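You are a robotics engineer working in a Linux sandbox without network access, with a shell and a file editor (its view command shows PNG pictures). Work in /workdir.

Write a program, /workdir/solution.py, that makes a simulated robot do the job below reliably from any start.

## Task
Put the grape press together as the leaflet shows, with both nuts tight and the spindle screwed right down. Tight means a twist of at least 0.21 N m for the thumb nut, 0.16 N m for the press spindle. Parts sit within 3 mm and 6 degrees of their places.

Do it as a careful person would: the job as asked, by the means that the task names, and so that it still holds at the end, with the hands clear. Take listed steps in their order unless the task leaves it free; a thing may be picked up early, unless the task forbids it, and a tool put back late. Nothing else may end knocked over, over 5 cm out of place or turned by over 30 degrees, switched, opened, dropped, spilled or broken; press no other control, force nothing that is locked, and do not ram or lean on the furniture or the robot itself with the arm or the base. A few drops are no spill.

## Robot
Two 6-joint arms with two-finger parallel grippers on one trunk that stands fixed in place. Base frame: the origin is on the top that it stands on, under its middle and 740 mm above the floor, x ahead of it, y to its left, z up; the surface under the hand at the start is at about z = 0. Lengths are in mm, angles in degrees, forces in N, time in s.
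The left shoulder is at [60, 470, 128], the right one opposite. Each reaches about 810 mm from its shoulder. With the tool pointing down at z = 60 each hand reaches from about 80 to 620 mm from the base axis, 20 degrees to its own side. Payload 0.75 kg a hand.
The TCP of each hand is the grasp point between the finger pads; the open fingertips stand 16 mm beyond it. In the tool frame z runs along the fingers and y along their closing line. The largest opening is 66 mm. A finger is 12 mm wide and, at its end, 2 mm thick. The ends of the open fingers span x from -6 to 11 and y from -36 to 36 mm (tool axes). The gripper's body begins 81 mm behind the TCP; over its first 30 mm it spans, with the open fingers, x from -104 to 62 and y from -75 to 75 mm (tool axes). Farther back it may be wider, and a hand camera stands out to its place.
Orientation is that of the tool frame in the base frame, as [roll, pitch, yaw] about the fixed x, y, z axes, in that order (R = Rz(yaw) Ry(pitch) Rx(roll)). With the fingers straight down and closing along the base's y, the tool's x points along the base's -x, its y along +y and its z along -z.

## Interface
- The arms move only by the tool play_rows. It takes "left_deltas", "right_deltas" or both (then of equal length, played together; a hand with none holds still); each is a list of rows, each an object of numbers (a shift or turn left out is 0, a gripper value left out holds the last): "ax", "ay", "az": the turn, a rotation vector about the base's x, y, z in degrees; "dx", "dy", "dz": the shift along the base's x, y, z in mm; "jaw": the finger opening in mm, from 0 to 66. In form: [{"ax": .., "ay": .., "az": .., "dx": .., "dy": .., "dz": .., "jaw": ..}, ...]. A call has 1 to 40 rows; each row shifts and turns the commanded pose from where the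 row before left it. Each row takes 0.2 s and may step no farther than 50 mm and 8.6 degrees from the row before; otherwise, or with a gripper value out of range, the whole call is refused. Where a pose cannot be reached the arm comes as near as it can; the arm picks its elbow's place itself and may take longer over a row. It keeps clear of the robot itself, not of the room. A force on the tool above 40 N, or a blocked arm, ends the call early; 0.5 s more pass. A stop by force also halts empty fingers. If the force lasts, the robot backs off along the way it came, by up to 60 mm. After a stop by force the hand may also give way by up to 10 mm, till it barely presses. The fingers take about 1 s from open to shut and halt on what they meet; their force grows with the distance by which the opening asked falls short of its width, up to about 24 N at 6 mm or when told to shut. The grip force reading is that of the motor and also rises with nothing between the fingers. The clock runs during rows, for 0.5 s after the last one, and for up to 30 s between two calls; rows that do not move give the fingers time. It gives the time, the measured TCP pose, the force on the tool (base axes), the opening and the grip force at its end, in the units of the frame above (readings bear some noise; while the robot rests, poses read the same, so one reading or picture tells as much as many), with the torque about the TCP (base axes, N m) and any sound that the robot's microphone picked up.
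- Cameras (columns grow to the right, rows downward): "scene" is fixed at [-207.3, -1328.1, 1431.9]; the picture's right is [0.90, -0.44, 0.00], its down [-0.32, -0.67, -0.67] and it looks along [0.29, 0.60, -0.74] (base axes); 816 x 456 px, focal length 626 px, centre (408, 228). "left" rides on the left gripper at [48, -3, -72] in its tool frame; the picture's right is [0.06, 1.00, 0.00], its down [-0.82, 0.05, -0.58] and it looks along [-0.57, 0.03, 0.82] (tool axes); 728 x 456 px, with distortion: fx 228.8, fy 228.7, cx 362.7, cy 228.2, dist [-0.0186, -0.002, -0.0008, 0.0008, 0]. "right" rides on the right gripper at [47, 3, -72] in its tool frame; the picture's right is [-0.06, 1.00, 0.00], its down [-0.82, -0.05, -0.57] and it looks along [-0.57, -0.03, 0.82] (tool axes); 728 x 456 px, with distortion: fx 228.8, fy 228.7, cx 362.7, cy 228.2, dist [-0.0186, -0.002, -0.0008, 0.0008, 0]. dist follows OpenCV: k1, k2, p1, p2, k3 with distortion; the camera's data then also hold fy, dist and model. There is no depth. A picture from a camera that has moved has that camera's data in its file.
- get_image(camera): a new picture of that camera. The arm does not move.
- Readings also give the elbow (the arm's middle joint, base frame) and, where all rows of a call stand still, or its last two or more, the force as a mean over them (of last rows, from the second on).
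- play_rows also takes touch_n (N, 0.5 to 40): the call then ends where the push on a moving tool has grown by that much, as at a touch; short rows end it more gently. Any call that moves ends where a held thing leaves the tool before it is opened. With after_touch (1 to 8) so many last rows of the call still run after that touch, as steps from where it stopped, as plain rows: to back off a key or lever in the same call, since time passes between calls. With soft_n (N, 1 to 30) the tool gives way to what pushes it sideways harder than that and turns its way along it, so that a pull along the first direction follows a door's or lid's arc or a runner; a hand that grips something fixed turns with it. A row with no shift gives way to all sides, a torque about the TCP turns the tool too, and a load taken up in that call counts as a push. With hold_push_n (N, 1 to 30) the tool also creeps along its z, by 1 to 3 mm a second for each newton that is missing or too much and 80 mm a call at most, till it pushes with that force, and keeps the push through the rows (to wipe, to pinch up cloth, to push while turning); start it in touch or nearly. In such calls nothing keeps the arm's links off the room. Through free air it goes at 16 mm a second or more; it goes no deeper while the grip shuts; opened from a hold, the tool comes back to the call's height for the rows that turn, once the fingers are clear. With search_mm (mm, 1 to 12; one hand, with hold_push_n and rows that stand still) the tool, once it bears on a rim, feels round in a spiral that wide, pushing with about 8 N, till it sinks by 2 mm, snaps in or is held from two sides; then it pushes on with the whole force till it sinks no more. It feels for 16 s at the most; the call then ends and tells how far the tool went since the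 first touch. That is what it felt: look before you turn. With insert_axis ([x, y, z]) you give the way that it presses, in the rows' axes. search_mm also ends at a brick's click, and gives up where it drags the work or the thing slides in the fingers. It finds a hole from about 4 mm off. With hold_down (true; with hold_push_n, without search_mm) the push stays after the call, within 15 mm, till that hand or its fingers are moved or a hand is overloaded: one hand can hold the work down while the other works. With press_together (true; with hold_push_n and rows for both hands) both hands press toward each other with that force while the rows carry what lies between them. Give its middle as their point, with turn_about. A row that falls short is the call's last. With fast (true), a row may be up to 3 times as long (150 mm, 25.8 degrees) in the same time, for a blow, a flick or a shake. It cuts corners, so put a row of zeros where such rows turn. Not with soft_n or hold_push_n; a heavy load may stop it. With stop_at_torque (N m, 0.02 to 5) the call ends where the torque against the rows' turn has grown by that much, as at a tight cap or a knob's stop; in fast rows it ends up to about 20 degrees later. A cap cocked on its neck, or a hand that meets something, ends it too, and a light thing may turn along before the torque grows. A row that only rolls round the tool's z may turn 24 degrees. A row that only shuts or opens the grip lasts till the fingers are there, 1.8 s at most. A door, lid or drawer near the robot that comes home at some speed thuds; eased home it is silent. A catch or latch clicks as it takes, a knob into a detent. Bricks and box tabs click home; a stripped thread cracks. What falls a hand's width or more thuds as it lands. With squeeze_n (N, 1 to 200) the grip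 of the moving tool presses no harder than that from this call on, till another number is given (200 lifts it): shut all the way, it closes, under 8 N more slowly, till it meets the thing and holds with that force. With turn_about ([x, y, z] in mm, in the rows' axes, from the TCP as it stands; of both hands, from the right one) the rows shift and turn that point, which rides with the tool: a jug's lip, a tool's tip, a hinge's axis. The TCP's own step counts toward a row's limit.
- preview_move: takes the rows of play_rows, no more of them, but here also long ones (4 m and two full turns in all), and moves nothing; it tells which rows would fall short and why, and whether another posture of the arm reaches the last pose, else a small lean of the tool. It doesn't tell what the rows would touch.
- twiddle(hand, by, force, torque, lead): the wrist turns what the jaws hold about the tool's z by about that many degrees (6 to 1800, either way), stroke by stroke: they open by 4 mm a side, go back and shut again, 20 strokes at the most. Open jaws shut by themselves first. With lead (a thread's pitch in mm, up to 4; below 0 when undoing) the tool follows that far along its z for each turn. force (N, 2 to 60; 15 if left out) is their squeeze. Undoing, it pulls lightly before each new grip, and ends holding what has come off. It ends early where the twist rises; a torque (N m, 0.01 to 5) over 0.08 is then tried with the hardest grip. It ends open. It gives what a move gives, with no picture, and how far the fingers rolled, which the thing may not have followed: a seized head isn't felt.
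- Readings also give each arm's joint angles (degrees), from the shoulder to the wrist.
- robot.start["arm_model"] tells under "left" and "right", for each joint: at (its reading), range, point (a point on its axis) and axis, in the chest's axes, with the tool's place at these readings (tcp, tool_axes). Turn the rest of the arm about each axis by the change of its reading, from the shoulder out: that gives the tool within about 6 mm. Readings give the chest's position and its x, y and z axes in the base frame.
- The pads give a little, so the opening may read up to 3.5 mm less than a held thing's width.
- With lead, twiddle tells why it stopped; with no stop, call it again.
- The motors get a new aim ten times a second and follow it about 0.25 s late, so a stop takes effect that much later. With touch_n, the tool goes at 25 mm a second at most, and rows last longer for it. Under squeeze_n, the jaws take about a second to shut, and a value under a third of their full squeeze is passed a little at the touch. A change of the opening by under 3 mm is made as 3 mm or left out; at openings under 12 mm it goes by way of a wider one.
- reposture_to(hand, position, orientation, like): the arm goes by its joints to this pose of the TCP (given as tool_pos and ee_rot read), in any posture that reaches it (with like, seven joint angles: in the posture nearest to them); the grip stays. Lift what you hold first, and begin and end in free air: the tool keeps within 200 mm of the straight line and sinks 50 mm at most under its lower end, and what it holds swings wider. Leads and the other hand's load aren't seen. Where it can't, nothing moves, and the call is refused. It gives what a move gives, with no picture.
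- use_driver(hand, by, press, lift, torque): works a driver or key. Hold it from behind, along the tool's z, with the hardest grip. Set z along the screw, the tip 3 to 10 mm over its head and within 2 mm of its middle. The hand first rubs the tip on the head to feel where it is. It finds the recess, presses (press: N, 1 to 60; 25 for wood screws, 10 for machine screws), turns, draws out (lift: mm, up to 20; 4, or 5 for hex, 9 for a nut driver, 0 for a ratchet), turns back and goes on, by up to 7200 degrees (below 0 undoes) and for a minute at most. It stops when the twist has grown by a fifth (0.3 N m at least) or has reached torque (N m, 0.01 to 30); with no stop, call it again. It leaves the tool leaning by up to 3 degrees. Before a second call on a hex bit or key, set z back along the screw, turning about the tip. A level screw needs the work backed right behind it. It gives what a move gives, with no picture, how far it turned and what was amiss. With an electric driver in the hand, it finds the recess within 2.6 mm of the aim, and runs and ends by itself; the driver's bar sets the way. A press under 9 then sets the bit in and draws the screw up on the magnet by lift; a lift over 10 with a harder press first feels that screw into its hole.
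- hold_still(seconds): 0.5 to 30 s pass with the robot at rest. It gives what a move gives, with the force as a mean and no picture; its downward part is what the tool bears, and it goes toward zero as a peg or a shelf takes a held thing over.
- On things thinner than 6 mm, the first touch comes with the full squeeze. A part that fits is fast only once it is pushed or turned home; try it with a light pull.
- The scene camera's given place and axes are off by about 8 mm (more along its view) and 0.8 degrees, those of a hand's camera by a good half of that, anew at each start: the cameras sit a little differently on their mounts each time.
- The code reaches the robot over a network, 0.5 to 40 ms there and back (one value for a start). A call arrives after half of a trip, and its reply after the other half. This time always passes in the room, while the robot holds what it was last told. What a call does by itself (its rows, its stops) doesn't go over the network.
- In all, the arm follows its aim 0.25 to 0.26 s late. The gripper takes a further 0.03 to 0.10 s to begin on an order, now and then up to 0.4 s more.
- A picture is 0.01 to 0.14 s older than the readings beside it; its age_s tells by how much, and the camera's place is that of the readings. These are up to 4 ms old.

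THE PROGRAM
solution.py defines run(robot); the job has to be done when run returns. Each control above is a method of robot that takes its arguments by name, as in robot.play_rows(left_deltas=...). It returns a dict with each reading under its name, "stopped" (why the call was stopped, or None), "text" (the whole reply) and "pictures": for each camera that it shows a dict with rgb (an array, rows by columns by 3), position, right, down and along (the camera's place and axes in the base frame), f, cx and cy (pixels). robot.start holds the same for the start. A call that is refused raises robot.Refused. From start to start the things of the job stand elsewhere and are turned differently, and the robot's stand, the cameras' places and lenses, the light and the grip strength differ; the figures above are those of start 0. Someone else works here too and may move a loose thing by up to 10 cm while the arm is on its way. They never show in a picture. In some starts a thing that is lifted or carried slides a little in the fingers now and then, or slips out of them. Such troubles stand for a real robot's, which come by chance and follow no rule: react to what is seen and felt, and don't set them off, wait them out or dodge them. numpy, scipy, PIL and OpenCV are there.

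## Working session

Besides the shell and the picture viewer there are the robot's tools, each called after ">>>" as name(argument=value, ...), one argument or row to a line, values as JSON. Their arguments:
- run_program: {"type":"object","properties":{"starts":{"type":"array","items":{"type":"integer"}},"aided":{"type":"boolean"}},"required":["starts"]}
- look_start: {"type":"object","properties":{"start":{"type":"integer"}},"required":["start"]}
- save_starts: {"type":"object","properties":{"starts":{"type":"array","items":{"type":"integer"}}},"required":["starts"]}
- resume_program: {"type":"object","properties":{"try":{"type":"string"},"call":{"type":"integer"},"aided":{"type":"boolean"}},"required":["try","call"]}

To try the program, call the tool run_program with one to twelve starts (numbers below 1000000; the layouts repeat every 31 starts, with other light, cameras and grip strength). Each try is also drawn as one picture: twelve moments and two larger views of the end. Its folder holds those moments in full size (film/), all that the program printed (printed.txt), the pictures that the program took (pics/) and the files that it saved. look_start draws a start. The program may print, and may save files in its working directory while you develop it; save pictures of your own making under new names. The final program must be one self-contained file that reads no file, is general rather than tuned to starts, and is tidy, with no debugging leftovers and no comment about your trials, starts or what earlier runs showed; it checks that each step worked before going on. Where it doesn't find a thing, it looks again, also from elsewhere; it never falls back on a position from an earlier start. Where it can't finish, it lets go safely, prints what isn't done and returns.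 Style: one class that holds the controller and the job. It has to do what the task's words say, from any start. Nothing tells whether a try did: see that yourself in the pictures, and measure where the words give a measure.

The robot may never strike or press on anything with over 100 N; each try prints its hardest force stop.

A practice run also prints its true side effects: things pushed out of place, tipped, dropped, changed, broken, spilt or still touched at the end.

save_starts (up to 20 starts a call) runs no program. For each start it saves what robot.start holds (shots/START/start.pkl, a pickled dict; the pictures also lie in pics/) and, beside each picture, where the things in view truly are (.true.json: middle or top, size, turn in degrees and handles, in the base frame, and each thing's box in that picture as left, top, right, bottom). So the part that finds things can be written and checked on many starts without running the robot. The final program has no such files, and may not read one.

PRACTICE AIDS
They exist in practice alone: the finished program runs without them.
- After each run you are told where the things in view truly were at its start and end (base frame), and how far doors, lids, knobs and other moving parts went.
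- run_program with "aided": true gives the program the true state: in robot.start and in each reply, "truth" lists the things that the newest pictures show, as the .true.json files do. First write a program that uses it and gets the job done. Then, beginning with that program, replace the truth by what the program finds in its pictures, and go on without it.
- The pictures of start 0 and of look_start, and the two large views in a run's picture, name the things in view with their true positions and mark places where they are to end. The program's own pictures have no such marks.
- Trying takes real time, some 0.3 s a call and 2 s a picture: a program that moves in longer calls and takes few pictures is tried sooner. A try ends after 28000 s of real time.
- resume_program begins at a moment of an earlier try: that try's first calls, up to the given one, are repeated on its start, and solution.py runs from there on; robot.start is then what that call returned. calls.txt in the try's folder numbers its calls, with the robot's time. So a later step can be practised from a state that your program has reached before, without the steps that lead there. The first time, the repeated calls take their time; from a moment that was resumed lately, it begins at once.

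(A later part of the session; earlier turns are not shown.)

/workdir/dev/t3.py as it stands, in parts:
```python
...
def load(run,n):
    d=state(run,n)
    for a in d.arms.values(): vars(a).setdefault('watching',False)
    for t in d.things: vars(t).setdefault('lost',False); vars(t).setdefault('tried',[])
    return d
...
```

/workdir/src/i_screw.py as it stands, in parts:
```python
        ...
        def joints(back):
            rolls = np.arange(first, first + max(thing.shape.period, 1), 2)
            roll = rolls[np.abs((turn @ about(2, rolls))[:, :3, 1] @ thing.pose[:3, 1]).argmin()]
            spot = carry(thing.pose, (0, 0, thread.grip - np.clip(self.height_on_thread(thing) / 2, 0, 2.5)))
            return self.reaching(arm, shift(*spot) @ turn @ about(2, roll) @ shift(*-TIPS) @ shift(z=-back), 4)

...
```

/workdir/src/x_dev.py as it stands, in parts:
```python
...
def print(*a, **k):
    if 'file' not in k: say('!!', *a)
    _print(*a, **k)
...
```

View /workdir/tmp/a.png

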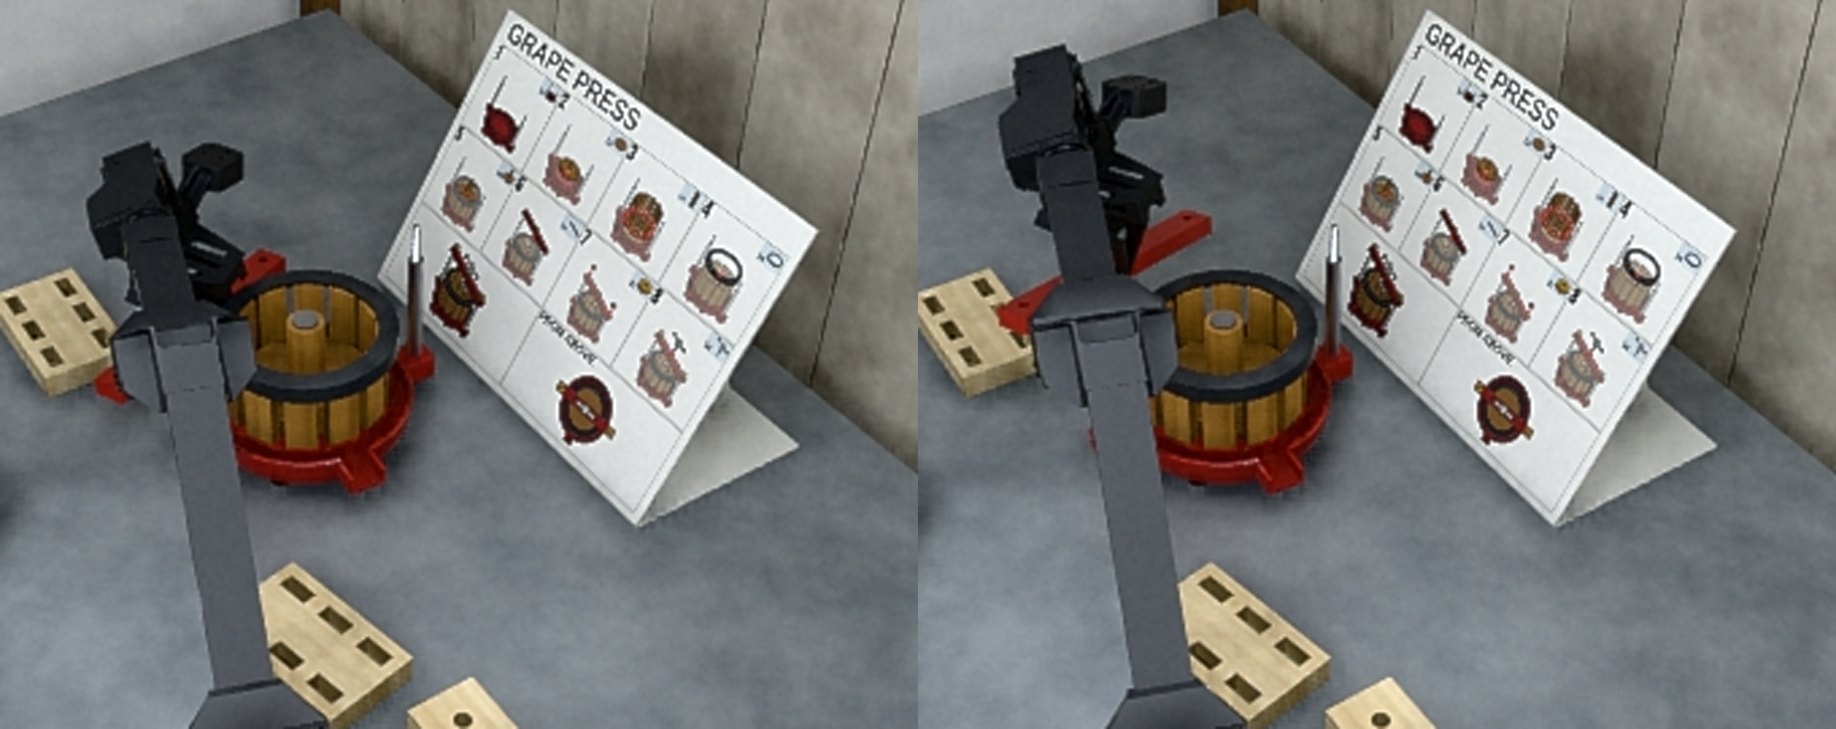

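```bash
cd /workdir/dev; grep "^59[27] play\|^606 play\|^612 play" ../runs/042_start43/log.txt | cut -c1-700; python - <<'E'
import pickle,numpy as np
np.set_printoptions(linewidth=200,suppress=True,precision=1)
J=pickle.load(open('/workdir/runs/042_start43/joints.pkl','rb'))
for j in J:
    if j['n'] in (592,597,606,612,615):
        print(j['n'],'q0',j['q0'],'a0',j['a0'],'end',j['q']);print(j['aims'][:7])
E
grep -c "passed its limit" ../runs/04*/log.txt; sed -n '/^614 /,/^616 /p' ../runs/042_start43/trace.txt | cut -c1-220
```

```text
592 play_rows stopped in row 4 (right hand): the force on the tool passed its limit at 40 N (the reading | stops so far: 1, the hardest at 40 N stopped in row 4 (right hand): the force on the tool passed its limit at 40 N (the readings are from after the stop); the commanded pose is now the measured one
597 play_rows stopped in row 4 (right hand): the force on the tool passed its limit at 40 N (the reading | stops so far: 2, the hardest at 40 N stopped in row 4 (right hand): the force on the tool passed its limit at 40 N (the readings are from after the stop); the commanded pose is now the measured one
606 play_rows stopped in row 5 (right hand): the force on the tool passed its limit at 40 N (the reading | stops so far: 5, the hardest at 40 N stopped in row 5 (right hand): the force on the tool passed its limit at 40 N (the readings are from after the stop); the commanded pose is now the measured one
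612 play_rows stopped in row 5 (right hand): the force on the tool passed its limit at 40 N (the reading | stops so far: 7, the hardest at 40 N stopped in row 5 (right hand): the force on the tool passed its limit at 40 N (the readings are from after the stop); the commanded pose is now the measured one
592 q0 [ 71.3  52.1  41.4 -12.3  72.5  47. ] a0 [ 71.3  48.2  40.7 -12.2  72.4  46.6] end [ 70.   50.9  44.8 -12.3  75.6  50. ]
[[ 70.7  46.9  42.3 -12.2  73.6  48.1]
 [ 69.8  43.   44.2 -13.1  75.6  50. ]
 [ 69.   39.1  46.2 -13.5  77.5  51.9]
 [ 68.1  35.2  48.2 -13.9  79.5  53.9]
 [ 67.3  31.4  50.2 -14.4  81.4  55.8]
 [ 66.4  27.5  52.1 -14.8  83.4  57.8]
 [ 65.6  23.7  54.1 -15.3  85.3  59.7]]
597 q0 [ 70.1  51.8  30.  -11.9  85.5  47.3] a0 [ 70.   49.6  29.8 -11.8  85.2  47.3] end [ 69.7  51.2  30.  -11.5  88.2  47. ]
[[ 70.   45.5  29.8 -11.8  87.1  47.3]
 [ 70.   42.6  29.8 -11.8  88.6  47.3]
 [ 68.2  40.7  31.9 -11.5  87.4  46.1]
 [ 64.8  36.9  36.2 -10.9  85.7  44. ]
 [ 61.4  33.2  40.4 -10.4  84.   42. ]
 [ 58.   29.4  44.6  -9.8  82.3  39.9]
 [ 54.6  25.7  48.8  -9.2  80.6  37.9]]
606 q0 [ 69.9  50.6  31.1 -11.1  93.4  47. ] a0 [ 69.8  48.6  30.7 -11.   93.3  47. ] end [ 69.9  46.7  32.1 -10.6  97.4  47. ]
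[[ 69.8  45.9  30.7 -11.   94.3  47. ]
 [ 69.8  42.9  30.7 -11.   95.8  47. ]
 [ 69.8  40.   30.7 -11.   97.3  47. ]
 [ 69.8  37.   30.7 -11.   98.8  47. ]
 [ 69.8  35.9  30.7 -11.   99.4  47. ]
 [ 69.8  35.5  30.7 -11.   99.4  47. ]
 [ 67.9  33.9  33.4 -11.   97.7  45.9]]
612 q0 [ 69.7  46.3  33.4 -10.4  99.7  46.7] a0 [ 69.6  44.6  32.8 -10.4  99.6  46.6] end [ 68.4  43.3  35.6  -9.9 101.5  46. ]
[[ 69.6  40.3  32.8 -10.4 101.4  46.6]
 [ 69.6  37.3  32.8 -10.4 102.9  46.6]
 [ 67.7  35.3  35.7 -10.4 101.1  45.5]
 [ 64.1  31.3  40.4  -9.6  98.3  43.6]
 [ 60.5  27.2  45.1  -9.2  95.6  41.7]
 [ 57.   23.2  49.9  -8.8  92.9  39.7]
 [ 53.4  19.2  54.6  -8.4  90.1  37.8]]
615 q0 [ 68.6  43.4  35.  -10.  101.8  46. ] a0 [ 68.4  41.5  35.1  -9.9 101.4  45.9] end [  5.2  12.1 114.5  -3.1  33.7  11.5]
[[ 68.4  37.4  35.1  -9.9 103.4  45.9]
 [ 68.4  34.4  35.1  -9.9 104.9  45.9]
 [ 66.5  32.8  37.2  -9.9 102.9  44.8]
 [ 62.8  29.6  41.9  -9.2  99.6  42.7]
 [ 59.1  26.4  46.5  -8.7  96.3  40.7]
 [ 55.4  23.1  51.2  -8.3  93.   38.6]
 [ 51.6  19.9  55.8  -7.9  89.7  36.6]]
../runs/040_start11/log.txt:0
../runs/040_start12/log.txt:0
../runs/040_start13/log.txt:0
../runs/040_start14/log.txt:0
../runs/040_start4/log.txt:0
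../runs/040_start5/log.txt:0
../runs/040_start6/log.txt:0
../runs/040_start7/log.txt:0
../runs/041_start12/log.txt:0
../runs/041_start7/log.txt:0
../runs/042_start3/log.txt:0
../runs/042_start4/log.txt:0
../runs/042_start43/log.txt:7
../runs/042_start6/log.txt:0
614 repos r 0 d [0 0 0 0 0 0] p [289.2  22.6 168.2] q [ 68.6  43.4  35.   -9.9 101.7  45.9] F [-4.7, -12.2, -8.5] T [0.21, -0.1, 0.03] g 31.7 32.9 
615 play_ r 30 d [ 201.4 -458.5 -139.    11.9   -8.3  -24.4] p [ 488.5 -437.2   41.5] q [  5.1  12.2 114.4  -3.   33.7  11.3] F [-3.2, 0.3, -1.4] T [-0.01, -0.12, 0.07] g 31.7 33.5 
617 play_ r 2 d [  0.    3.7 -12.1   0.1  -0.    0.5] p [ 489.8 -434.5   30.8] q [  5.5  13.8 114.6  -3.   32.2  11.4] F [1.4, -0.5, 0.0] T [-0.04, 0.2, 0.0] g 31.7 32.7 
618 play_ r 5 d [  0.6  -1.7 -11.5   0.1   0.   -0.2] p [ 491.1 -433.9   20.1] q [  5.4  15.3 114.9  -2.9  30.3  11.2] F [2.7, 0.3, 1.9] T [-0.04, 0.37, 0.0] g 31.7 32.9 
619 play_ r 1 d [ 4.5  2.  11.4 -0.  -1.1  0.2] p [ 490.2 -434.1   19.7] q [  5.5  15.3 114.9  -3.2  30.6  11.6] F [-4.2, -1.9, -4.6] T [0.07, -0.32, 0.0] g 31.7 33.1 
620 play_ r 1 d [0 0 0 0 0 0] p [ 491.5 -434.4   20.2] q [  5.5  15.3 114.8  -3.3  30.4  11.7] F [1.1, -0.7, -1.8] T [0.02, 0.24, -0.02] g 39.8 0.1 
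621 play_ r 6 d [-12.4   1.   32.   -0.1  -0.2   0.2] p [ 481.7 -433.5   48.9] q [  5.6  10.5 115.1  -2.6  35.1  10.9] F [4.7, 0.5, -5.3] T [-0.02, -0.18, 0.04] g 39.8 0.1 
622 play_ r 6 d [31.9 -2.7 81.8  0.9 21.2  0.3] p [ 515.1 -433.9  141.6] q [ 4.  20.3 78.9  1.2 80.8  7. ] F [-10.7, -1.4, -2.6] T [-0.08, -0.2, -0.03] g 39.8 0.0 
624 play_ r 1 d [0 0 0 0 0 0] p [ 514.9 -433.9  141.8] q [ 4.  20.3 78.8  1.3 80.9  7. ] F [-9.4, -0.6, -2.6] T [-0.02, -0.2, -0.04] g 49.9 0.0 
625 play_ r 6 d [ -21.6    3.8 -100.    -0.2    0.4    0.3] p [ 493.9 -432.8   47.8] q [ 4.4 22.  95.   1.3 62.9  6.8] F [1.1, 0.4, 4.7] T [-0.01, 0.23, 0.06] g 49.9 0.0 
626 play_ r 1 d [-0.7  0.3 -1.6 -0.   0.2  0. ] p [ 493.5 -431.9   45.4] q [ 4.5 22.3 95.   1.3 62.8  6.8] F [-1.4, -0.9, 3.0] T [0.01, 0.02, 0.01] g 49.9 0.2 
628 play_ r 6 d [  0.4  -2.6 -25.8   0.2   0.1  -0.7] p [ 495.1 -432.8   20.6] q [ 4.3 24.9 96.2  1.6 59.1  6.7] F [1.8, 0.3, 3.2] T [-0.05, 0.21, 0.02] g 49.9 0.0 
629 play_ r 1 d [ 0.9  0.1  0.6  0.  -0.1  0. ] p [ 494.9 -432.8   20.1] q [ 4.3 24.9 96.2  1.6 59.1  6.7] F [0.9, 0.5, 4.1] T [-0.06, 0.17, 0.04] g 49.9 0.0 
630 play_ r 1 d [-1.3 -0.1 -0.9 -0.   0.2  0. ] p [ 494.2 -432.7   19.2] q [ 4.3 24.9 96.4  1.6 58.9  6.7] F [2.4, 0.4, 3.1] T [-0.07, 0.18, 0.04] g 49.9 0.1 
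631 play_ r 1 d [-0.8 -0.1 -0.5 -0.   0.1  0. ] p [ 493.6 -432.8   18.2] q [ 4.3 25.  96.6  1.6 58.8  6.7] F [3.3, 0.6, 3.1] T [-0.08, 0.22, 0.03] g 49.9 0.1 
632 play_ r 1 d [ 4.   1.   7.8  0.  -1.2  0.2] p [ 493.5 -432.7   18.1] q [ 4.3 25.  96.6  1.6 58.8  6.7] F [-3.2, 0.5, -0.5] T [-0.05, -0.14, 0.0] g 49.9 0.0 
633 play_ r 1 d [0 0 0 0 0 0] p [ 493.7 -432.7   18.2] q [ 4.2 25.  96.6  1.7 58.8  6.7] F [-3.5, 0.4, 0.7] T [-0.06, -0.24, 0.01] g 31.7 33.0 
634 play_ r 5 d [ 3.4  0.4 35.4  0.2 -1.8  0.1] p [ 492.2 -432.7   35.7] q [ 4.2 23.4 95.4  1.7 62.1  6.7] F [-0.1, -0.2, -9.3] T [0.02, -0.2, 0.0] g 31.7 32.6 
635 play_ r 28 d [-156.2  367.1  172.3    0.4    3.5   -3. ] p [344.  -65.2 225.7] q [ 54.4  30.8  45.7   1.3 104.1  61.5] F [-9.9, -13.8, -10.9] T [-0.03, 0.05, 0.03] g 31.7 32.5 
637 play_ r 2 d [-1.1 -7.6  4.7  1.6 -1.2  0.6] p [345.6 -67.4 211.2] q [ 54.1  29.5  50.7   1.3 100.3  60.7] F [11.2, 16.8, 2.5] T [-0.19, 0.08, -0.03] g 31.7 32.6 
639 play_ r 1 d [-0.7 -1.  -2.3  0.6 -0.4 -0. ] p [345.3 -68.5 208.7] q [54.1 28.6 52.7  1.4 98.7 60.6] F [10.5, 15.5, 2.3] T [-0.17, 0.06, -0.05] g 31.7 33.3 
640 play_ r 4 d [  3.9   5.4 -35.3  -3.3   2.4   0. ] p [345.6 -67.9 199.1] q [54.  29.4 53.3  1.5 98.3 60.4] F [-1.1, -1.4, 1.5] T [-0.13, 0.26, 0.03] g 31.7 33.5 
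641 play_ r 9 d [ -2.1  -2.8 -10.7   2.8  -2.   -0.2] p [344.2 -68.3 192.2] q [54.1 25.5 61.   1.6 90.7 60.5] F [5.9, 9.9, 16.0] T [-0.14, 0.37, -0.01] g 31.7 33.0 
642 play_ r 9 d [  1.7   2.3 -27.6  -1.9   1.4  -0. ] p [344.1 -68.7 190.7] q [54.1 24.7 62.6  1.6 89.  60.6] F [0.5, 2.7, 34.6] T [-0.21, 0.3, 0.05] g 31.7 33.0 
643 play_ r 5 d [-0.4 -0.7 60.1  0.1 -0.1  0.3] p [345.2 -68.7 196.4] q [ 54.   30.5  51.9   1.5 100.2  59.6] F [-13.3, -16.7, -27.0] T [0.38, -0.18, 0.18] g 31.7 33.3 
645 play_ r 1 d [-5.6 -2.6 15.6  2.4 -3.4 -0.2] p [344.6 -67.  194.1] q [54.6 29.2 54.5  0.5 97.2 61. ] F [14.9, 21.5, -0.8] T [-0.14, 0.34, -0.06] g 31.7 33.3 
646 play_ r 1 d [ 0.8  1.1  8.4  1.1 -0.8  0. ] p [344.5 -66.5 194.3] q [54.8 29.2 54.5  0.1 97.1 61.3] F [11.7, 16.6, -6.8] T [-0.2, 0.33, -0.1] g 31.7 32.8 
647 play_ r 1 d [-0.6 -0.9  4.3  0.4 -0.3  0. ] p [344.8 -65.9 195.1] q [54.8 29.1 54.5  0.1 97.  61.5] F [14.4, 20.6, -5.7] T [-0.23, 0.24, -0.11] g 31.7 32.9 
648 play_ r 1 d [ 1.2 -1.9  3.3  0.3 -0.2 -0.2] p [344.8 -65.8 195.4] q [54.8 29.1 54.5  0.1 96.9 61.5] F [13.3, 20.9, -9.0] T [-0.02, 0.16, -0.03] g 31.7 32.9 
649 play_ r 1 d [ 0.2  0.  -0.3 -0.   0.  -0. ] p [344.7 -66.  195.3] q [54.8 29.  54.5  0.1 96.9 61.4] F [6.3, 12.5, -14.8] T [0.13, 0.02, -0.02] g 31.7 33.1 
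650 play_ r 1 d [ 0.  -0.4 -0.2 -0.1  0.  -0. ] p [344.7 -66.  195.7] q [54.8 29.  54.4  0.1 97.  61.4] F [7.6, 13.9, -14.4] T [0.11, 0.01, -0.03] g 31.7 32.9 
651 play_ r 1 d [ 0.1 -0.3  0.2  0.  -0.  -0. ] p [344.6 -65.9 196.4] q [54.8 29.  54.4  0.1 97.  61.4] F [7.0, 13.6, -15.6] T [0.11, 0.02, -0.08] g 31.7 32.7 
652 play_ r 1 d [ 0.1  0.1 -0.5 -0.1  0.   0. ] p [344.6 -65.9 196.7] q [54.8 29.  54.4  0.1 97.  61.4] F [10.3, 17.1, -13.2] T [-0.04, 0.13, -0.03] g 31.7 33.4 
653 play_ r 1 d [ 0.2 -0.3  0.4  0.  -0.  -0. ] p [344.8 -65.9 196.9] q [54.8 28.9 54.4  0.1 97.  61.4] F [8.5, 15.5, -14.2] T [0.0, 0.09, -0.08] g 31.7 32.8 
654 play_ r 1 d [ 0.1  0.1 -0.4 -0.   0.   0. ] p [344.8 -65.9 197.1] q [54.8 28.9 54.4  0.1 97.  61.4] F [8.7, 14.4, -15.3] T [-0.02, 0.09, -0.08] g 31.7 33.0 
655 play_ r 1 d [ 0.1  0.  -0.1 -0.   0.  -0. ] p [344.8 -66.  197.3] q [54.8 28.9 54.4  0.1 97.  61.4] F [9.7, 15.1, -14.2] T [0.03, 0.08, -0.04] g 31.7 32.8 
656 play_ r 1 d [ 0.  -0.2  0.7  0.1 -0.1 -0. ] p [344.6 -66.1 197.6] q [54.8 28.9 54.4  0.1 97.  61.4] F [6.8, 11.6, -18.4] T [0.18, -0.04, -0.06] g 31.7 32.8 
658 play_ r 1 d [ 0.4  0.4  4.4 -1.8 -3.7  0.7] p [344.2 -66.6 199.1] q [56.2 28.8 54.3 -3.5 97.2 61.6] F [1.3, 3.8, -22.6] T [0.27, 0.12, -0.16] g 31.9 32.8 
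659 play_ r 1 d [ 5.6 -2.4  1.2  0.2 -0.2 -0.7] p [344.3 -66.3 199.8] q [56.3 28.8 54.2 -3.5 97.3 61.5] F [-1.6, 5.7, -22.8] T [0.09, -0.06, -0.13] g 31.7 33.5 
660 play_ r 1 d [ 1.9 -0.3  1.1  0.2 -0.1 -0.2] p [344.4 -65.8 200.2] q [56.3 28.8 54.1 -3.5 97.2 61.8] F [1.6, 11.8, -17.8] T [-0.31, 0.12, -0.29] g 31.7 33.0 
661 play_ r 1 d [ 1.6 -1.   1.2  0.1 -0.1 -0.2] p [344.3 -65.9 200.3] q [56.2 28.7 54.1 -3.4 97.2 61.8] F [-1.7, 8.9, -20.5] T [-0.28, 0.0, -0.26] g 31.7 33.2 
662 play_ r 1 d [ 1.3 -1.2  1.1  0.1 -0.1 -0.2] p [344.6 -66.  200.6] q [56.1 28.7 54.1 -3.2 97.2 61.7] F [-1.4, 10.8, -20.0] T [-0.21, -0.02, -0.14] g 31.7 32.8 
663 play_ r 1 d [ 1.8 -0.6  0.5  0.1 -0.1 -0.2] p [345.5 -66.2 201.6] q [55.9 28.7 54.  -3.  97.2 61.5] F [-6.6, 3.0, -27.7] T [0.0, 0.14, -0.17] g 31.9 32.3 
664 play_ r 1 d [ 1.3 -0.6  0.2  0.1 -0.  -0.2] p [345.7 -66.2 201.9] q [55.9 28.7 53.9 -3.  97.2 61.5] F [-5.7, 5.8, -25.2] T [-0.11, 0.21, -0.11] g 31.7 32.9 
665 play_ r 1 d [ 0.6 -0.6  0.3  0.  -0.  -0.1] p [346.1 -66.3 202. ] q [55.9 28.7 53.9 -3.  97.2 61.5] F [-4.7, 6.6, -25.2] T [-0.2, 0.21, -0.05] g 31.7 32.6 
666 play_ r 1 d [ 0.1 -0.6  0.3  0.  -0.  -0.1] p [346.4 -66.3 202.3] q [55.8 28.7 53.8 -3.  97.1 61.5] F [-6.3, 6.9, -25.5] T [0.0, 0.08, -0.1] g 31.7 32.8 
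667 play_ r 1 d [ 0.5 -0.1 -0.3 -0.   0.  -0.1] p [347.3 -66.5 202.6] q [55.7 28.7 53.8 -2.9 97.1 61.3] F [-7.3, 2.7, -27.2] T [0.05, 0.02, -0.05] g 31.7 32.8 
668 play_ r 1 d [-0.1 -0.2 -0.4 -0.1  0.1  0. ] p [347.4 -66.5 202.9] q [55.7 28.7 53.7 -2.9 97.1 61.3] F [-4.3, 7.1, -23.9] T [-0.01, 0.16, -0.1] g 31.7 32.9 
669 play_ r 1 d [ 0.   0.1 -0.3 -0.   0.   0. ] p [347.3 -66.6 203.2] q [55.7 28.7 53.7 -2.9 97.1 61.3] F [-3.7, 7.2, -23.8] T [-0.05, 0.14, -0.04] g 31.7 33.2 
671 play_ r 1 d [ -1.1  -2.6 -11.2  -1.    0.3   2.2] p [346.2 -68.5 202.3] q [55.7 27.6 55.6 -2.9 95.9 60.1] F [4.8, 25.0, -1.8] T [-0.2, 0.1, -0.26] g 31.9 32.8 
672 play_ r 1 d [ 2.6  3.3  7.6  1.1 -0.9  0.4] p [348.4 -69.5 205.3] q [55.4 27.6 55.1 -3.  96.  59.6] F [-8.7, 0.1, -24.7] T [0.17, 0.17, -0.27] g 31.9 33.0 
673 play_ r 1 d [ 0.4  0.6  0.6  0.1 -0.1  0. ] p [349.4 -69.6 206. ] q [55.4 27.5 55.  -3.  96.  59.4] F [-7.6, 0.2, -24.2] T [-0.24, 0.21, -0.3] g 31.7 32.6 
674 play_ r 1 d [-9.4  7.5  0.2  0.1 -0.   1.4] p [348.1 -68.  206.7] q [55.7 27.5 54.9 -3.2 95.9 59.3] F [-4.6, -1.5, -24.4] T [-0.13, 0.33, -0.31] g 31.9 32.7 
675 play_ r 1 d [ 6.6 -5.4  0.2 -0.   0.  -1. ] p [348.1 -67.9 207.2] q [55.7 27.5 54.9 -3.2 95.9 59.3] F [-8.6, -0.5, -23.9] T [0.1, 0.07, -0.21] g 31.7 33.0 
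676 play_ r 1 d [-0.3  0.2 -0.4 -0.1  0.   0.1] p [348.3 -67.9 207.4] q [55.7 27.5 54.8 -3.2 95.9 59.3] F [-9.1, -2.5, -26.2] T [0.16, 0.06, -0.21] g 31.7 32.7 
677 play_ r 1 d [-0.2  0.   0.5  0.  -0.   0. ] p [348.3 -67.9 207.9] q [55.7 27.5 54.8 -3.2 96.  59.2] F [-9.5, -3.3, -29.4] T [0.18, 0.0, -0.18] g 31.7 32.8 
678 play_ r 1 d [-0.1  0.3 -0.5 -0.1  0.   0. ] p [348.4 -68.  208.1] q [55.7 27.5 54.7 -3.2 96.  59.2] F [-7.6, -0.4, -25.0] T [0.07, 0.09, -0.23] g 31.7 33.1 
679 play_ r 1 d [-0.2  0.2 -0.1 -0.   0.   0. ] p [348.4 -67.9 208.4] q [55.7 27.5 54.7 -3.2 96.  59.2] F [-7.0, -0.3, -22.3] T [0.09, 0.09, -0.25] g 31.7 32.6 
680 play_ r 1 d [-0.2  0.   0.3  0.  -0.   0. ] p [348.2 -67.8 208.6] q [55.7 27.4 54.7 -3.2 96.  59.3] F [-6.8, 0.7, -22.3] T [0.09, 0.09, -0.22] g 31.7 32.9 
681 play_ r 1 d [-0.2  0.1  0.2  0.  -0.   0. ] p [348.2 -67.7 209. ] q [55.7 27.4 54.6 -3.2 96.  59.3] F [-2.2, 7.2, -16.7] T [-0.04, 0.21, -0.19] g 31.7 32.9 
682 play_ r 1 d [ 0.   0.   0.2  0.  -0.   0. ] p [348.4 -67.5 209.9] q [55.7 27.4 54.5 -3.2 96.  59.3] F [-8.4, -1.9, -22.6] T [0.17, 0.12, -0.24] g 31.7 32.5 
683 play_ r 4 d [  6.1   8.6 -47.2  -4.4   3.1   0. ] p [348.5 -65.8 207. ] q [55.7 27.8 54.4 -3.  95.9 59.6] F [-18.4, -13.8, -7.4] T [-0.01, 0.08, -0.43] g 31.9 33.1 
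684 play_ r 4 d [ 0.5  0.7 -5.2 -0.5  0.3  0. ] p [348.9 -64.5 203.5] q [55.8 28.3 54.3 -3.  95.8 59.8] F [-16.3, -10.0, -4.0] T [-0.06, 0.07, -0.42] g 31.9 32.8 
685 play_ r 10 d [-4.8 -6.8 -3.9  2.8 -2.1  0.6] p [348.5 -68.7 190.3] q [55.6 24.7 62.8 -3.3 88.3 59.3] F [-0.8, 8.5, 3.6] T [-0.3, 0.26, -0.25] g 31.9 33.4 
686 play_ r 8 d [  0.9   1.3 -38.5  -3.1   2.2   0.1] p [349.1 -69.4 173.3] q [55.5 25.5 64.7 -3.4 86.7 59.1] F [-6.9, -0.8, 14.7] T [-0.3, 0.38, -0.23] g 31.7 33.1 
687 play_ r 1 d [-7.   2.5 29.9  3.3 -1.  -0.2] p [349.  -69.3 173.4] q [55.5 25.5 64.6 -3.3 86.8 59.1] F [-3.3, -3.1, -8.6] T [0.14, -0.23, -0.09] g 31.7 33.1 
688 play_ r 1 d [0 0 0 0 0 0] p [349.7 -69.7 174.9] q [55.5 25.5 64.4 -3.3 86.9 59.1] F [-1.4, -0.9, -4.9] T [0.16, -0.15, 0.05] g 39.8 0.0 
689 play_ r 7 d [-3.6  4.1 16.6 -1.5  1.   0.2] p [347.3 -68.2 211.1] q [55.8 25.5 57.5 -3.3 93.2 59.1] F [-5.5, -8.1, -3.4] T [-0.06, 0.02, -0.02] g 39.8 0.1 
690 play_ r 6 d [ 10.3  -9.1 129.2   8.2  -6.4  -0.2] p [357.8 -74.3 338.9] q [ 54.5  30.9  22.8  -3.9 112.3  56.5] F [-3.4, -4.6, -4.0] T [0.02, 0.02, -0.03] g 39.8 0.1 
692 play_ r 15 d [ -74.8 -347.3  -32.2  -10.9    7.2   15.4] p [ 287.2 -423.   306.7] q [ 10.8 -23.2  98.    1.1 103.4  -1.1] F [7.2, 2.0, 6.6] T [-0.02, 0.21, 0.01] g 39.8 0.1 
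693 play_ l 11 d [ -90.6  -82.6 -242.9   11.7   21.6  -27.2] p [203.1 334.9  61.6] q [ 43.   -4.4 132.5   0.3  74.2  -0.8] F [1.6, -0.5, 3.4] T [0.12, 0.19, 0.0] g 39.8 0.2 
< truncated lines 130-326 >
...  83.9 -23.2] F [0.7, 1.0, -3.4] T [0.19, 0.12, -0.05] g 26.9 32.6 
942 play_ l 1 d [-1.2  3.6 -8.3  1.4  0.5  0. ] p [227.3 -71.2 218. ] q [ 70.8  32.6  46.2   5.8  83.7 -23.2] F [2.4, -5.6, -1.9] T [-0.2, 0.02, -0.03] g 26.9 32.8 
943 play_ l 1 d [ 2.9  2.2 -0.2  0.1  0.1  0.3] p [229.1 -70.  218.1] q [ 70.6  32.5  46.2   5.8  83.8 -23.4] F [3.9, -11.8, 1.8] T [-0.09, -0.04, 0.05] g 26.9 33.1 
944 play_ l 1 d [-3.6 -1.1  1.1 -0.1 -0.1 -0.4] p [227.8 -70.1 218. ] q [ 70.7  32.5  46.2   5.8  83.8 -23.3] F [5.5, -13.3, 4.0] T [-0.01, 0.06, -0.04] g 26.9 33.4 
945 play_ l 1 d [ 0.1 -0.2  0.6 -0.1 -0.   0. ] p [227.6 -70.1 218.2] q [ 70.7  32.5  46.3   5.8  83.8 -23.3] F [4.2, -9.6, 0.6] T [-0.17, -0.02, -0.03] g 26.9 33.3 
946 play_ l 1 d [ 0.   0.   0.1 -0.  -0.   0. ] p [226.7 -70.4 218.3] q [ 70.8  32.4  46.3   5.8  83.8 -23.2] F [6.1, -18.8, 5.7] T [0.0, 0.06, 0.0] g 26.9 32.5 
947 play_ l 1 d [ 3.1  0.7  0.8 -0.1 -0.   0.3] p [228.3 -69.3 218.7] q [ 70.7  32.1  46.8   5.8  83.5 -23.4] F [5.8, -17.1, 5.6] T [0.26, 0.05, 0.01] g 26.9 32.7 
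948 play_ l 1 d [-3.2 -0.2 -2.3  0.3  0.1 -0.3] p [227.8 -68.7 217.5] q [ 70.7  32.   47.2   5.7  83.4 -23.4] F [2.0, -4.4, -1.1] T [-0.21, -0.02, 0.0] g 26.9 32.6 
949 play_ l 1 d [-0.3 -0.2  0.4 -0.1 -0.  -0. ] p [227.  -67.8 218. ] q [ 70.7  32.   47.1   5.7  83.7 -23.3] F [-2.1, 5.6, -6.7] T [-0.23, -0.03, -0.03] g 26.9 32.7 
951 play_ l 1 d [-0.7  2.  -3.9  0.6  0.2  0. ] p [225.7 -67.3 213.6] q [ 70.9  31.8  48.1   5.6  83.3 -23.3] F [6.9, -17.9, 6.5] T [0.17, 0.05, -0.03] g 26.9 32.8 
952 play_ l 1 d [ 4.  -3.4 13.8 -2.  -0.7  0.3] p [228.5 -69.6 228.8] q [ 70.6  31.8  45.6   5.9  84.  -23.4] F [-1.6, 2.1, -4.3] T [0.02, -0.06, 0.04] g 26.9 33.2 
953 play_ l 1 d [ -3.1   2.9 -12.4   1.7   0.6  -0.2] p [227.6 -67.3 215. ] q [ 70.6  31.7  48.2   5.9  82.9 -23.4] F [7.0, -18.9, 5.0] T [0.21, 0.01, -0.03] g 26.9 33.3 
954 play_ l 1 d [ 0.8 -3.1 10.  -1.5 -0.5 -0. ] p [227.  -68.7 220.1] q [ 70.8  31.6  47.5   5.7  83.  -23.3] F [0.1, 2.7, -6.0] T [0.08, 0.1, -0.06] g 26.9 32.7 
955 play_ l 1 d [-0.8  2.2 -7.3  1.1  0.4  0. ] p [226.7 -68.7 218.5] q [ 70.8  31.5  47.9   5.7  82.8 -23.3] F [6.3, -16.8, 6.0] T [0.15, 0.1, -0.03] g 26.9 33.2 
956 play_ l 1 d [-0.1  0.3 -1.1  0.2  0.1  0. ] p [226.2 -68.5 215.8] q [ 70.9  31.5  48.4   5.7  82.5 -23.3] F [7.3, -18.1, 6.2] T [0.16, 0.1, -0.04] g 26.9 33.2 
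957 play_ l 1 d [ 2.   0.9 -0.7  0.1  0.   0.2] p [226.1 -67.7 215.4] q [ 70.8  31.4  48.6   5.9  82.5 -23.4] F [1.5, -6.3, -1.0] T [-0.21, -0.02, 0.03] g 26.9 33.4 
958 play_ l 4 d [  2.3  -6.6 -41.4   4.    1.4   0. ] p [226.3 -69.  208.3] q [ 70.7  32.5  47.9   5.9  83.1 -23.4] F [-6.7, 17.0, 5.6] T [-0.11, -0.03, 0.04] g 26.9 32.2 
959 play_ l 4 d [ 0.2 -0.6 -5.1  0.5  0.2  0. ] p [226.9 -69.4 208.4] q [ 70.7  32.7  47.6   6.1  83.2 -23.4] F [-5.5, 14.6, 8.5] T [-0.03, -0.08, 0.02] g 26.9 32.5 
960 play_ l 4 d [-2.4  6.9 45.  -4.3 -1.5  0. ] p [227.5 -67.4 209.3] q [ 70.6  32.3  48.    5.9  83.3 -23.5] F [0.2, -3.1, -4.4] T [-0.15, -0.11, 0.05] g 26.9 33.1 
961 play_ r 13 d [-76.3 227.1 -27.5  37.8 -41.3  49.2] p [ 217.7 -192.3  270.3] q [ 53.3 -39.2 132.3  21.1  33.4 -22.6] F [5.1, 5.0, 4.6] T [-0.21, 0.09, 0.05] g 39.8 0.1 
964 play_ l 1 d [  3.3 -14.3 -23.1   1.1   1.    1.4] p [230.4 -74.6 208.8] q [ 70.6  33.8  45.8   5.9  83.2 -22.3] F [-5.6, 16.1, -7.2] T [0.18, 0.04, -0.03] g 26.9 33.4 
965 play_ l 1 d [-2.6  5.9 21.3 -1.8 -0.6 -0.1] p [228.6 -75.  208.7] q [ 70.8  33.9  45.6   5.9  83.4 -21.9] F [-1.2, 3.5, -6.5] T [-0.19, -0.01, 0.0] g 26.9 33.3 
966 play_ l 1 d [ 2.9  1.5  2.  -0.2 -0.1  0.3] p [229.6 -75.3 212.9] q [ 70.7  33.5  45.6   5.9  83.1 -21.8] F [4.6, -16.6, 3.7] T [0.2, 0.06, 0.0] g 26.9 33.0 
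967 play_ l 1 d [-0.5  1.5 -0.5  0.2  0.1  0. ] p [230.  -73.  213.3] q [ 70.6  33.   46.3   5.9  83.  -21.8] F [0.3, -1.1, -3.7] T [-0.17, 0.01, 0.0] g 26.9 32.8 
968 play_ l 1 d [-2.7 -0.6 -0.7  0.1  0.  -0.3] p [229.4 -72.2 213.3] q [ 70.6  33.   46.3   5.9  83.3 -21.8] F [5.4, -13.5, 3.6] T [0.22, 0.09, -0.04] g 26.9 33.5 
969 play_ l 1 d [-0.3 -0.1  0.   0.   0.  -0. ] p [229.3 -72.2 213.5] q [ 70.6  33.   46.3   5.9  83.3 -21.8] F [4.6, -11.8, 2.5] T [0.2, 0.09, -0.06] g 26.9 33.5 
970 play_ l 1 d [-0.3 -0.1  0.   0.   0.  -0. ] p [228.9 -73.  213.6] q [ 70.7  33.   46.3   5.9  83.1 -21.7] F [5.8, -16.5, 5.5] T [0.23, 0.13, -0.03] g 26.9 33.4 
971 play_ l 1 d [ 0.1 -0.3  1.1 -0.2 -0.1  0. ] p [228.5 -73.  213.8] q [ 70.7  32.9  46.4   5.8  83.1 -21.7] F [1.4, -1.1, -2.3] T [-0.27, 0.0, 0.02] g 26.9 33.2 
974 play_ l 1 d [ 1.1 -3.1 10.8 -1.6 -0.6  0. ] p [229.  -75.8 224.6] q [ 70.8  32.7  44.9   5.7  83.1 -21.6] F [-2.3, 5.9, -6.9] T [-0.23, -0.03, -0.02] g 26.9 33.2 
975 play_ l 1 d [ 2.1  2.7 -6.6  1.   0.3  0.3] p [229.1 -75.2 223.3] q [ 70.7  32.7  45.2   5.8  83.1 -21.7] F [4.3, -16.3, 6.0] T [0.27, -0.05, 0.03] g 26.9 33.3 
976 play_ l 1 d [  1.8  -5.1 -35.5   3.5   1.2   0. ] p [230.9 -75.8 208.2] q [ 70.5  33.9  45.7   6.   83.  -21.8] F [-3.3, 5.9, 4.5] T [0.03, -0.09, 0.02] g 26.9 33.2 
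977 play_ l 1 d [-3.4  3.9 23.9 -2.2 -0.8 -0.2] p [230.6 -75.3 208.3] q [ 70.6  33.6  46.2   5.9  82.7 -21.7] F [6.7, -17.7, 5.5] T [-0.04, 0.01, -0.03] g 26.9 33.0 
978 play_ l 1 d [-0.9  1.2  1.9 -0.1 -0.  -0.1] p [229.9 -74.5 208.6] q [ 70.6  33.6  46.2   5.9  82.9 -21.7] F [4.0, -9.2, 0.2] T [-0.22, 0.0, -0.01] g 26.9 32.6 
979 play_ l 1 d [ 0.  -0.5  2.  -0.3 -0.1 -0. ] p [229.3 -74.1 208.7] q [ 70.7  33.6  46.2   5.9  83.1 -21.9] F [4.1, -9.8, 1.5] T [0.22, 0.0, 0.03] g 26.9 32.6 
980 play_ l 4 d [  2.1  -6.2 -41.4   3.9   1.4   0. ] p [229.9 -76.3 208. ] q [ 70.7  34.   45.7   6.   83.  -21.7] F [-4.3, 14.7, 8.5] T [0.01, -0.05, 0.05] g 26.9 33.5 
981 play_ l 4 d [ 0.2 -0.6 -5.1  0.5  0.2  0. ] p [229.7 -77.4 207.1] q [ 70.7  34.2  45.5   5.9  82.8 -21.7] F [2.4, -3.2, 18.5] T [0.38, 0.09, 0.01] g 26.9 33.1 
982 play_ l 4 d [-2.3  6.8 46.7 -4.4 -1.5  0. ] p [228.6 -74.9 207.6] q [ 70.8  33.8  46.    5.9  83.2 -21.7] F [0.3, -1.6, -3.4] T [-0.28, -0.04, -0.01] g 26.9 33.5 
985 play_ l 1 d [ 2.1  6.7 -0.7 -4.1 -0.  -0.2] p [230.6 -68.1 210. ] q [ 69.7  28.1  56.2   7.9  74.7 -23.7] F [5.7, -16.1, 5.0] T [0.2, 0.06, 0.0] g 26.9 32.7 
986 play_ l 1 d [-1.4 -5.6 14.4 -2.  -0.7 -0.3] p [230.9 -71.8 219.9] q [ 69.9  27.9  54.9   7.8  74.5 -23.8] F [-0.7, 1.9, -6.3] T [-0.08, -0.05, 0.06] g 26.9 32.4 
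987 play_ l 1 d [-1.4  2.5 -8.5  1.2  0.4 -0.1] p [228.6 -70.9 217. ] q [ 70.   27.8  55.7   7.9  74.3 -23.9] F [3.5, -12.8, 3.4] T [-0.03, 0.09, -0.02] g 26.9 33.3 
988 play_ l 1 d [ 3.3  1.3 -0.8  0.1  0.   0.4] p [229.3 -70.5 217.1] q [ 70.   27.7  55.7   7.9  74.3 -23.8] F [2.7, -8.6, 0.9] T [0.0, -0.01, -0.02] g 26.9 32.9 
991 play_ l 1 d [-3.3 -0.7 -0.8  0.1  0.  -0.3] p [228.3 -69.7 217.5] q [ 70.   27.5  56.    7.9  74.3 -23.8] F [3.1, -6.5, -0.1] T [-0.03, 0.09, 0.0] g 26.9 33.1 
992 play_ l 4 d [  2.4  -6.7 -42.9   4.1   1.5   0. ] p [228.5 -71.9 207.7] q [ 70.1  28.7  55.6   7.9  74.5 -23.8] F [-5.2, 14.0, 8.3] T [0.16, 0.0, 0.01] g 26.9 32.7 
993 play_ l 4 d [ 0.2 -0.6 -4.9  0.5  0.2  0. ] p [228.7 -72.6 207.8] q [ 70.   28.8  55.5   8.   74.4 -23.8] F [-2.4, 7.1, 12.9] T [0.29, 0.18, -0.08] g 26.9 33.1 
994 play_ l 4 d [-2.4  6.6 44.5 -4.2 -1.5  0. ] p [228.2 -71.5 210.3] q [ 70.1  28.5  55.5   7.9  74.7 -23.7] F [2.1, -7.2, -0.5] T [0.02, -0.05, 0.01] g 26.9 32.6 
997 play_ l 1 d [ 0.5 -5.2 15.3 -2.1 -0.8 -0.1] p [229.8 -75.1 223.4] q [ 70.1  28.3  53.9   7.9  74.6 -23.7] F [-1.7, 3.6, -6.8] T [-0.12, -0.03, -0.02] g 26.9 32.8 
998 play_ l 1 d [-1.   1.8 -6.2  0.9  0.3 -0. ] p [229.5 -74.4 221.2] q [ 70.1  28.2  54.3   7.9  74.5 -23.9] F [5.8, -12.8, 3.2] T [0.07, 0.04, -0.01] g 26.9 33.4 
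999 play_ l 1 d [-0.6  0.3 -1.5  0.2  0.1 -0. ] p [228.6 -74.9 221.3] q [ 70.2  28.2  54.3   7.8  74.5 -23.8] F [4.3, -11.8, 3.8] T [0.03, 0.08, -0.05] g 26.9 32.4 
1000 play_ l 1 d [-0.1  0.3 -1.   0.1  0.1  0. ] p [228.3 -74.1 219.6] q [ 70.2  28.2  54.6   7.8  74.5 -23.8] F [3.9, -9.2, 1.3] T [-0.14, 0.03, -0.01] g 26.9 33.1 
1001 play_ l 1 d [-0.1  0.4 -1.1  0.1  0.1  0. ] p [228.2 -73.4 217.8] q [ 70.2  28.2  54.9   7.8  74.4 -23.8] F [4.9, -15.2, 5.1] T [0.18, 0.1, -0.1] g 26.9 32.6 
1002 play_ l 4 d [  2.6  -7.3 -47.6   4.5   1.6   0. ] p [228.5 -76.2 206.4] q [ 70.2  29.6  54.5   8.   74.6 -23.8] F [-4.9, 14.3, 6.4] T [0.02, -0.07, 0.06] g 26.9 32.6 
1003 play_ l 4 d [ 0.2 -0.6 -5.1  0.5  0.2  0. ] p [228.4 -77.7 205.5] q [ 70.2  29.8  54.4   8.1  74.3 -23.7] F [0.0, 1.5, 13.8] T [0.3, 0.15, -0.04] g 26.9 33.1 
1004 play_ l 4 d [-2.2  6.1 43.1 -4.1 -1.4  0. ] p [227.2 -75.8 205.3] q [ 70.4  29.5  54.8   7.7  74.5 -23.6] F [3.3, -11.0, 0.2] T [-0.17, 0.01, 0.0] g 26.9 33.2 
1007 play_ l 1 d [ 6.9  6.5 -3.  -6.2  0.4  0.4] p [232.1 -70.3 206.8] q [ 68.8  24.   65.2  11.1  64.2 -26.6] F [5.0, -13.6, 2.7] T [0.14, 0.02, 0.01] g 26.9 32.7 
1008 play_ l 1 d [ 0.1  0.2  2.2 -0.5 -0.2  0.1] p [233.5 -69.4 207.1] q [ 68.5  23.7  65.8  11.6  63.6 -27.1] F [5.6, -13.9, 2.8] T [0.2, 0.06, -0.01] g 26.9 33.3 
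1009 play_ l 1 d [-1.3 -6.1 14.9 -2.  -0.8 -0.3] p [233.2 -72.9 214.8] q [ 68.7  23.5  65.   11.6  63.2 -27. ] F [0.3, 2.0, -5.7] T [0.0, 0.05, -0.01] g 26.9 33.6 
1010 play_ l 1 d [ -1.6   4.1 -12.    1.6   0.6   0. ] p [232.3 -71.5 211.4] q [ 68.7  23.4  65.6  11.7  63.1 -27. ] F [6.2, -13.4, 3.9] T [0.22, 0.01, -0.04] g 26.9 33.1 
1011 play_ l 1 d [ 4.1  1.4 -0.2  0.   0.   0.4] p [235.2 -69.9 210.1] q [ 68.3  23.4  66.   11.9  63.  -27.4] F [5.2, -13.9, 3.8] T [0.2, 0.17, -0.08] g 26.9 32.9 
1012 play_ l 1 d [-3.1 -1.   0.1 -0.  -0.  -0.3] p [234.4 -69.1 209.4] q [ 68.4  23.3  66.1  11.6  63.1 -27.1] F [2.9, -5.5, -1.6] T [-0.17, -0.11, 0.06] g 26.9 33.3 
1013 play_ l 1 d [-0.1 -3.4  8.8 -1.2 -0.5 -0.1] p [233.9 -71.6 215.1] q [ 68.5  23.3  65.3  11.8  63.2 -27.3] F [1.7, -2.2, -3.4] T [0.08, 0.08, -0.08] g 26.9 32.6 
1014 play_ l 1 d [-0.6  1.9 -5.6  0.7  0.3  0. ] p [232.9 -71.9 214.5] q [ 68.7  23.3  65.4  11.6  63.  -27.2] F [6.1, -13.7, 4.0] T [0.1, 0.04, -0.05] g 26.9 33.4 
1015 play_ l 1 d [-0.3  0.7 -2.   0.3  0.1  0. ] p [232.5 -71.3 211.8] q [ 68.7  23.3  65.9  11.6  62.8 -27.2] F [6.2, -13.5, 3.7] T [0.15, 0.07, -0.03] g 26.9 33.0 
1016 play_ l 1 d [-0.2  0.4 -1.2  0.2  0.1  0. ] p [232.4 -71.2 211.8] q [ 68.7  23.2  66.   11.6  62.8 -27.2] F [5.1, -13.5, 2.2] T [-0.03, 0.05, -0.03] g 26.9 33.4 
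1017 play_ l 1 d [-0.1  0.1 -0.4  0.1  0.   0. ] p [232.4 -70.4 210.4] q [ 68.7  23.2  66.2  11.6  62.8 -27.2] F [6.4, -12.9, 3.5] T [0.18, 0.1, -0.03] g 26.9 33.1 
1020 play_ l 1 d [  1.2  -5.3 -23.8   3.4   1.3  -0.5] p [231.  -71.7 206.3] q [ 68.7  24.8  63.9  11.8  65.4 -27.2] F [-4.8, 13.9, -3.9] T [-0.16, -0.02, 0.01] g 26.9 33.2 
1021 play_ l 1 d [-0.3  4.3 19.  -1.8 -2.  -0.1] p [232.8 -72.  206.3] q [ 68.9  24.9  63.8  10.9  65.3 -27.1] F [6.8, -13.8, 4.5] T [0.13, 0.12, -0.02] g 26.9 32.9 
1022 play_ l 1 d [-0.2  0.4  1.8 -0.4 -0.1  0.1] p [232.7 -71.2 207.9] q [ 68.9  24.2  64.8  10.7  64.2 -27.2] F [6.3, -14.4, 3.4] T [0.15, 0.1, -0.04] g 26.9 33.6 
1023 play_ l 1 d [-0.7 -0.2  0.   0.   0.  -0.1] p [232.5 -71.3 207.9] q [ 69.   24.1  64.9  10.7  64.1 -27.2] F [5.2, -12.7, 3.1] T [0.19, 0.16, 0.01] g 26.9 32.9 
1024 play_ l 1 d [-0.3 -0.1  0.   0.   0.  -0. ] p [232.3 -71.2 208. ] q [ 69.   24.1  64.9  10.7  64.1 -27.2] F [5.4, -13.1, 2.4] T [0.21, 0.14, -0.08] g 26.9 33.3 
1025 play_ l 1 d [-0.2 -0.1  0.   0.   0.  -0. ] p [231.3 -71.2 206.6] q [ 69.1  24.   65.3  10.7  63.8 -27.2] F [6.0, -15.2, 3.0] T [0.14, 0.14, -0.04] g 26.9 32.6 
1026 play_ l 4 d [  2.1  -5.6 -39.2   3.7   1.4   0. ] p [231.3 -72.8 204.9] q [ 69.1  24.3  65.2  10.8  63.6 -27.2] F [-3.1, 8.6, 8.4] T [-0.02, -0.01, 0.02] g 26.9 33.3 
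1027 play_ l 4 d [ 0.2 -0.5 -5.   0.5  0.2  0. ] p [228.6 -77.1 190.3] q [ 69.5  26.   64.9  10.8  63.5 -26.8] F [-3.1, 3.3, 0.4] T [-0.25, -0.07, 0.1] g 27.1 33.0 
1028 play_ l 1 d [-3.9 -0.5 24.4 -3.6 -1.3 -0.1] p [228.8 -77.9 189.2] q [ 69.7  25.8  65.4  10.3  62.6 -26.7] F [4.1, -13.6, 3.5] T [0.2, 0.17, -0.06] g 26.9 33.4 
1029 play_ l 1 d [ 1.9 -2.4 -9.1  1.5  0.6  0.4] p [228.5 -77.5 189.2] q [ 69.7  25.8  65.4  10.4  62.7 -26.8] F [-2.3, 4.9, -3.1] T [-0.17, -0.12, 0.03] g 26.9 32.7 
1030 play_ l 1 d [0 0 0 0 0 0] p [229.3 -76.5 189.1] q [ 69.6  25.8  65.3  10.4  63.  -26.8] F [-3.2, 9.1, -3.9] T [-0.19, -0.14, 0.04] g 37.9 0.2 
1031 play_ l 7 d [ 1.4 21.1 46.6 -0.8 -0.4  0.1] p [230.6 -59.3 220.6] q [ 68.7  22.9  63.8  10.2  68.4 -26.3] F [-1.4, 1.3, -5.8] T [-0.21, -0.07, 0.02] g 37.9 0.1 
1032 play_ l 19 d [ 61.9 475.5  52.4  21.5  16.6  76.6] p [296.1 417.1 298.1] q [ 12.5 -21.8  98.5   0.2 101.5  -4. ] F [7.0, -3.1, 4.7] T [-0.06, -0.11, 0.04] g 37.9 0.1 
1033 play_ r 13 d [  76.5 -226.6   26.2  -38.3   41.5  -49. ] p [ 288.8 -419.1  300.2] q [ 11.3 -22.1  98.4   1.5 103.5  -1. ] F [-6.9, 0.2, -6.5] T [0.1, -0.18, 0.03] g 39.8 0.0 
1034 play_ l 19 d [ -63.4 -477.8   -5.6  -19.8  -15.3  -76.7] p [232.  -56.8 287.6] q [ 68.5  26.2  45.2   9.5  83.8 -23.5] F [-5.1, 14.9, -9.4] T [-0.04, -0.1, 0.03] g 37.9 0.0 
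1036 play_ l 6 d [ 23.3  65.9  94.7 -10.3   0.  -20.5] p [258.3  -2.  367.8] q [ 56.6  24.3  35.   28.5  97.2 -47.3] F [-0.4, -1.0, -4.3] T [-0.15, -0.14, 0.16] g 37.9 0.0 
1037 play_ l 1 d [0 0 0 0 0 0] p [257.8  -0.6 370.5] q [ 56.4  24.2  34.5  28.9  97.6 -47.5] F [-3.0, 3.7, -8.7] T [-0.12, -0.15, 0.14] g 65.8 0.1 
1039 play_ l 17 d [ 40.9 411.2 -86.3  32.7  18.1  95.6] p [298.  416.6 301.5] q [ 12.2 -22.   98.    0.6 101.2  -4.3] F [5.7, -2.1, 5.1] T [-0.12, -0.22, -0.01] g 65.8 0.1 
1040 play_ r 13 d [-82.1 314.9  79.3  15.4 -18.2  52.9] p [ 209.2 -108.5  377.4] q [66.9 -4.4 69.3  1.4 90.5  2. ] F [-2.8, -7.6, -7.8] T [-0.21, 0.11, 0.07] g 39.8 0.0 
1041 play_ r 1 d [0 0 0 0 0 0] p [ 209.  -106.8  378.7] q [67.  -4.2 68.9  1.4 90.5  1.9] F [-2.0, -7.2, -9.0] T [0.11, 0.04, 0.02] g 65.8 0.0 
1043 play_ r 14 d [  77.6 -316.   -77.7  -15.    18.   -53.3] p [ 291.2 -419.4  300. ] q [ 11.2 -21.7  98.    1.4 103.5  -0.5] F [6.8, 1.9, 5.4] T [0.07, -0.11, 0.02] g 65.8 0.1 
1044 play_ l 17 d [ -85.  -417.5   67.2  -24.1  -22.1  -63.3] p [210.9   3.3 363.7] q [70.   7.  62.   5.3 75.9 -9.3] F [-2.7, 9.1, -7.1] T [0.27, 0.05, 0.0] g 65.8 0.1 
1047 play_ l 17 d [ 85.5 417.5 -68.4  23.9  22.4  63.3] p [298.5 416.3 299.9] q [ 12.5 -21.6  98.    0.3 101.3  -4.1] F [6.5, -1.3, 5.4] T [-0.04, -0.21, 0.03] g 65.8 0.2 
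1048 play_ r 14 d [-73.  327.4 -25.9   6.   -6.8  53.4] p [213.  -96.4 273.6] q [67.1  2.4 78.9  1.3 88.6  1.8] F [-1.5, -4.6, -1.6] T [-0.17, 0.12, 0.02] g 65.8 0.1 
1050 play_ r 12 d [42.8  4.6  0.6  0.5 -0.5 64.6] p [256.  -89.4 274.4] q [ 57.8  12.6  65.5  10.7  99.  -70. ] F [-6.3, -9.6, -6.4] T [0.1, -0.13, -0.06] g 65.8 0.1 
1052 play_ r 15 d [-54.8  -5.2   6.9   0.6   0.2 -84.8] p [203.  -90.3 271.9] q [70.8  3.8 77.5 -2.9 90.1 25.3] F [3.9, 9.9, 5.8] T [-0.18, 0.2, 0.02] g 65.8 0.1 
```

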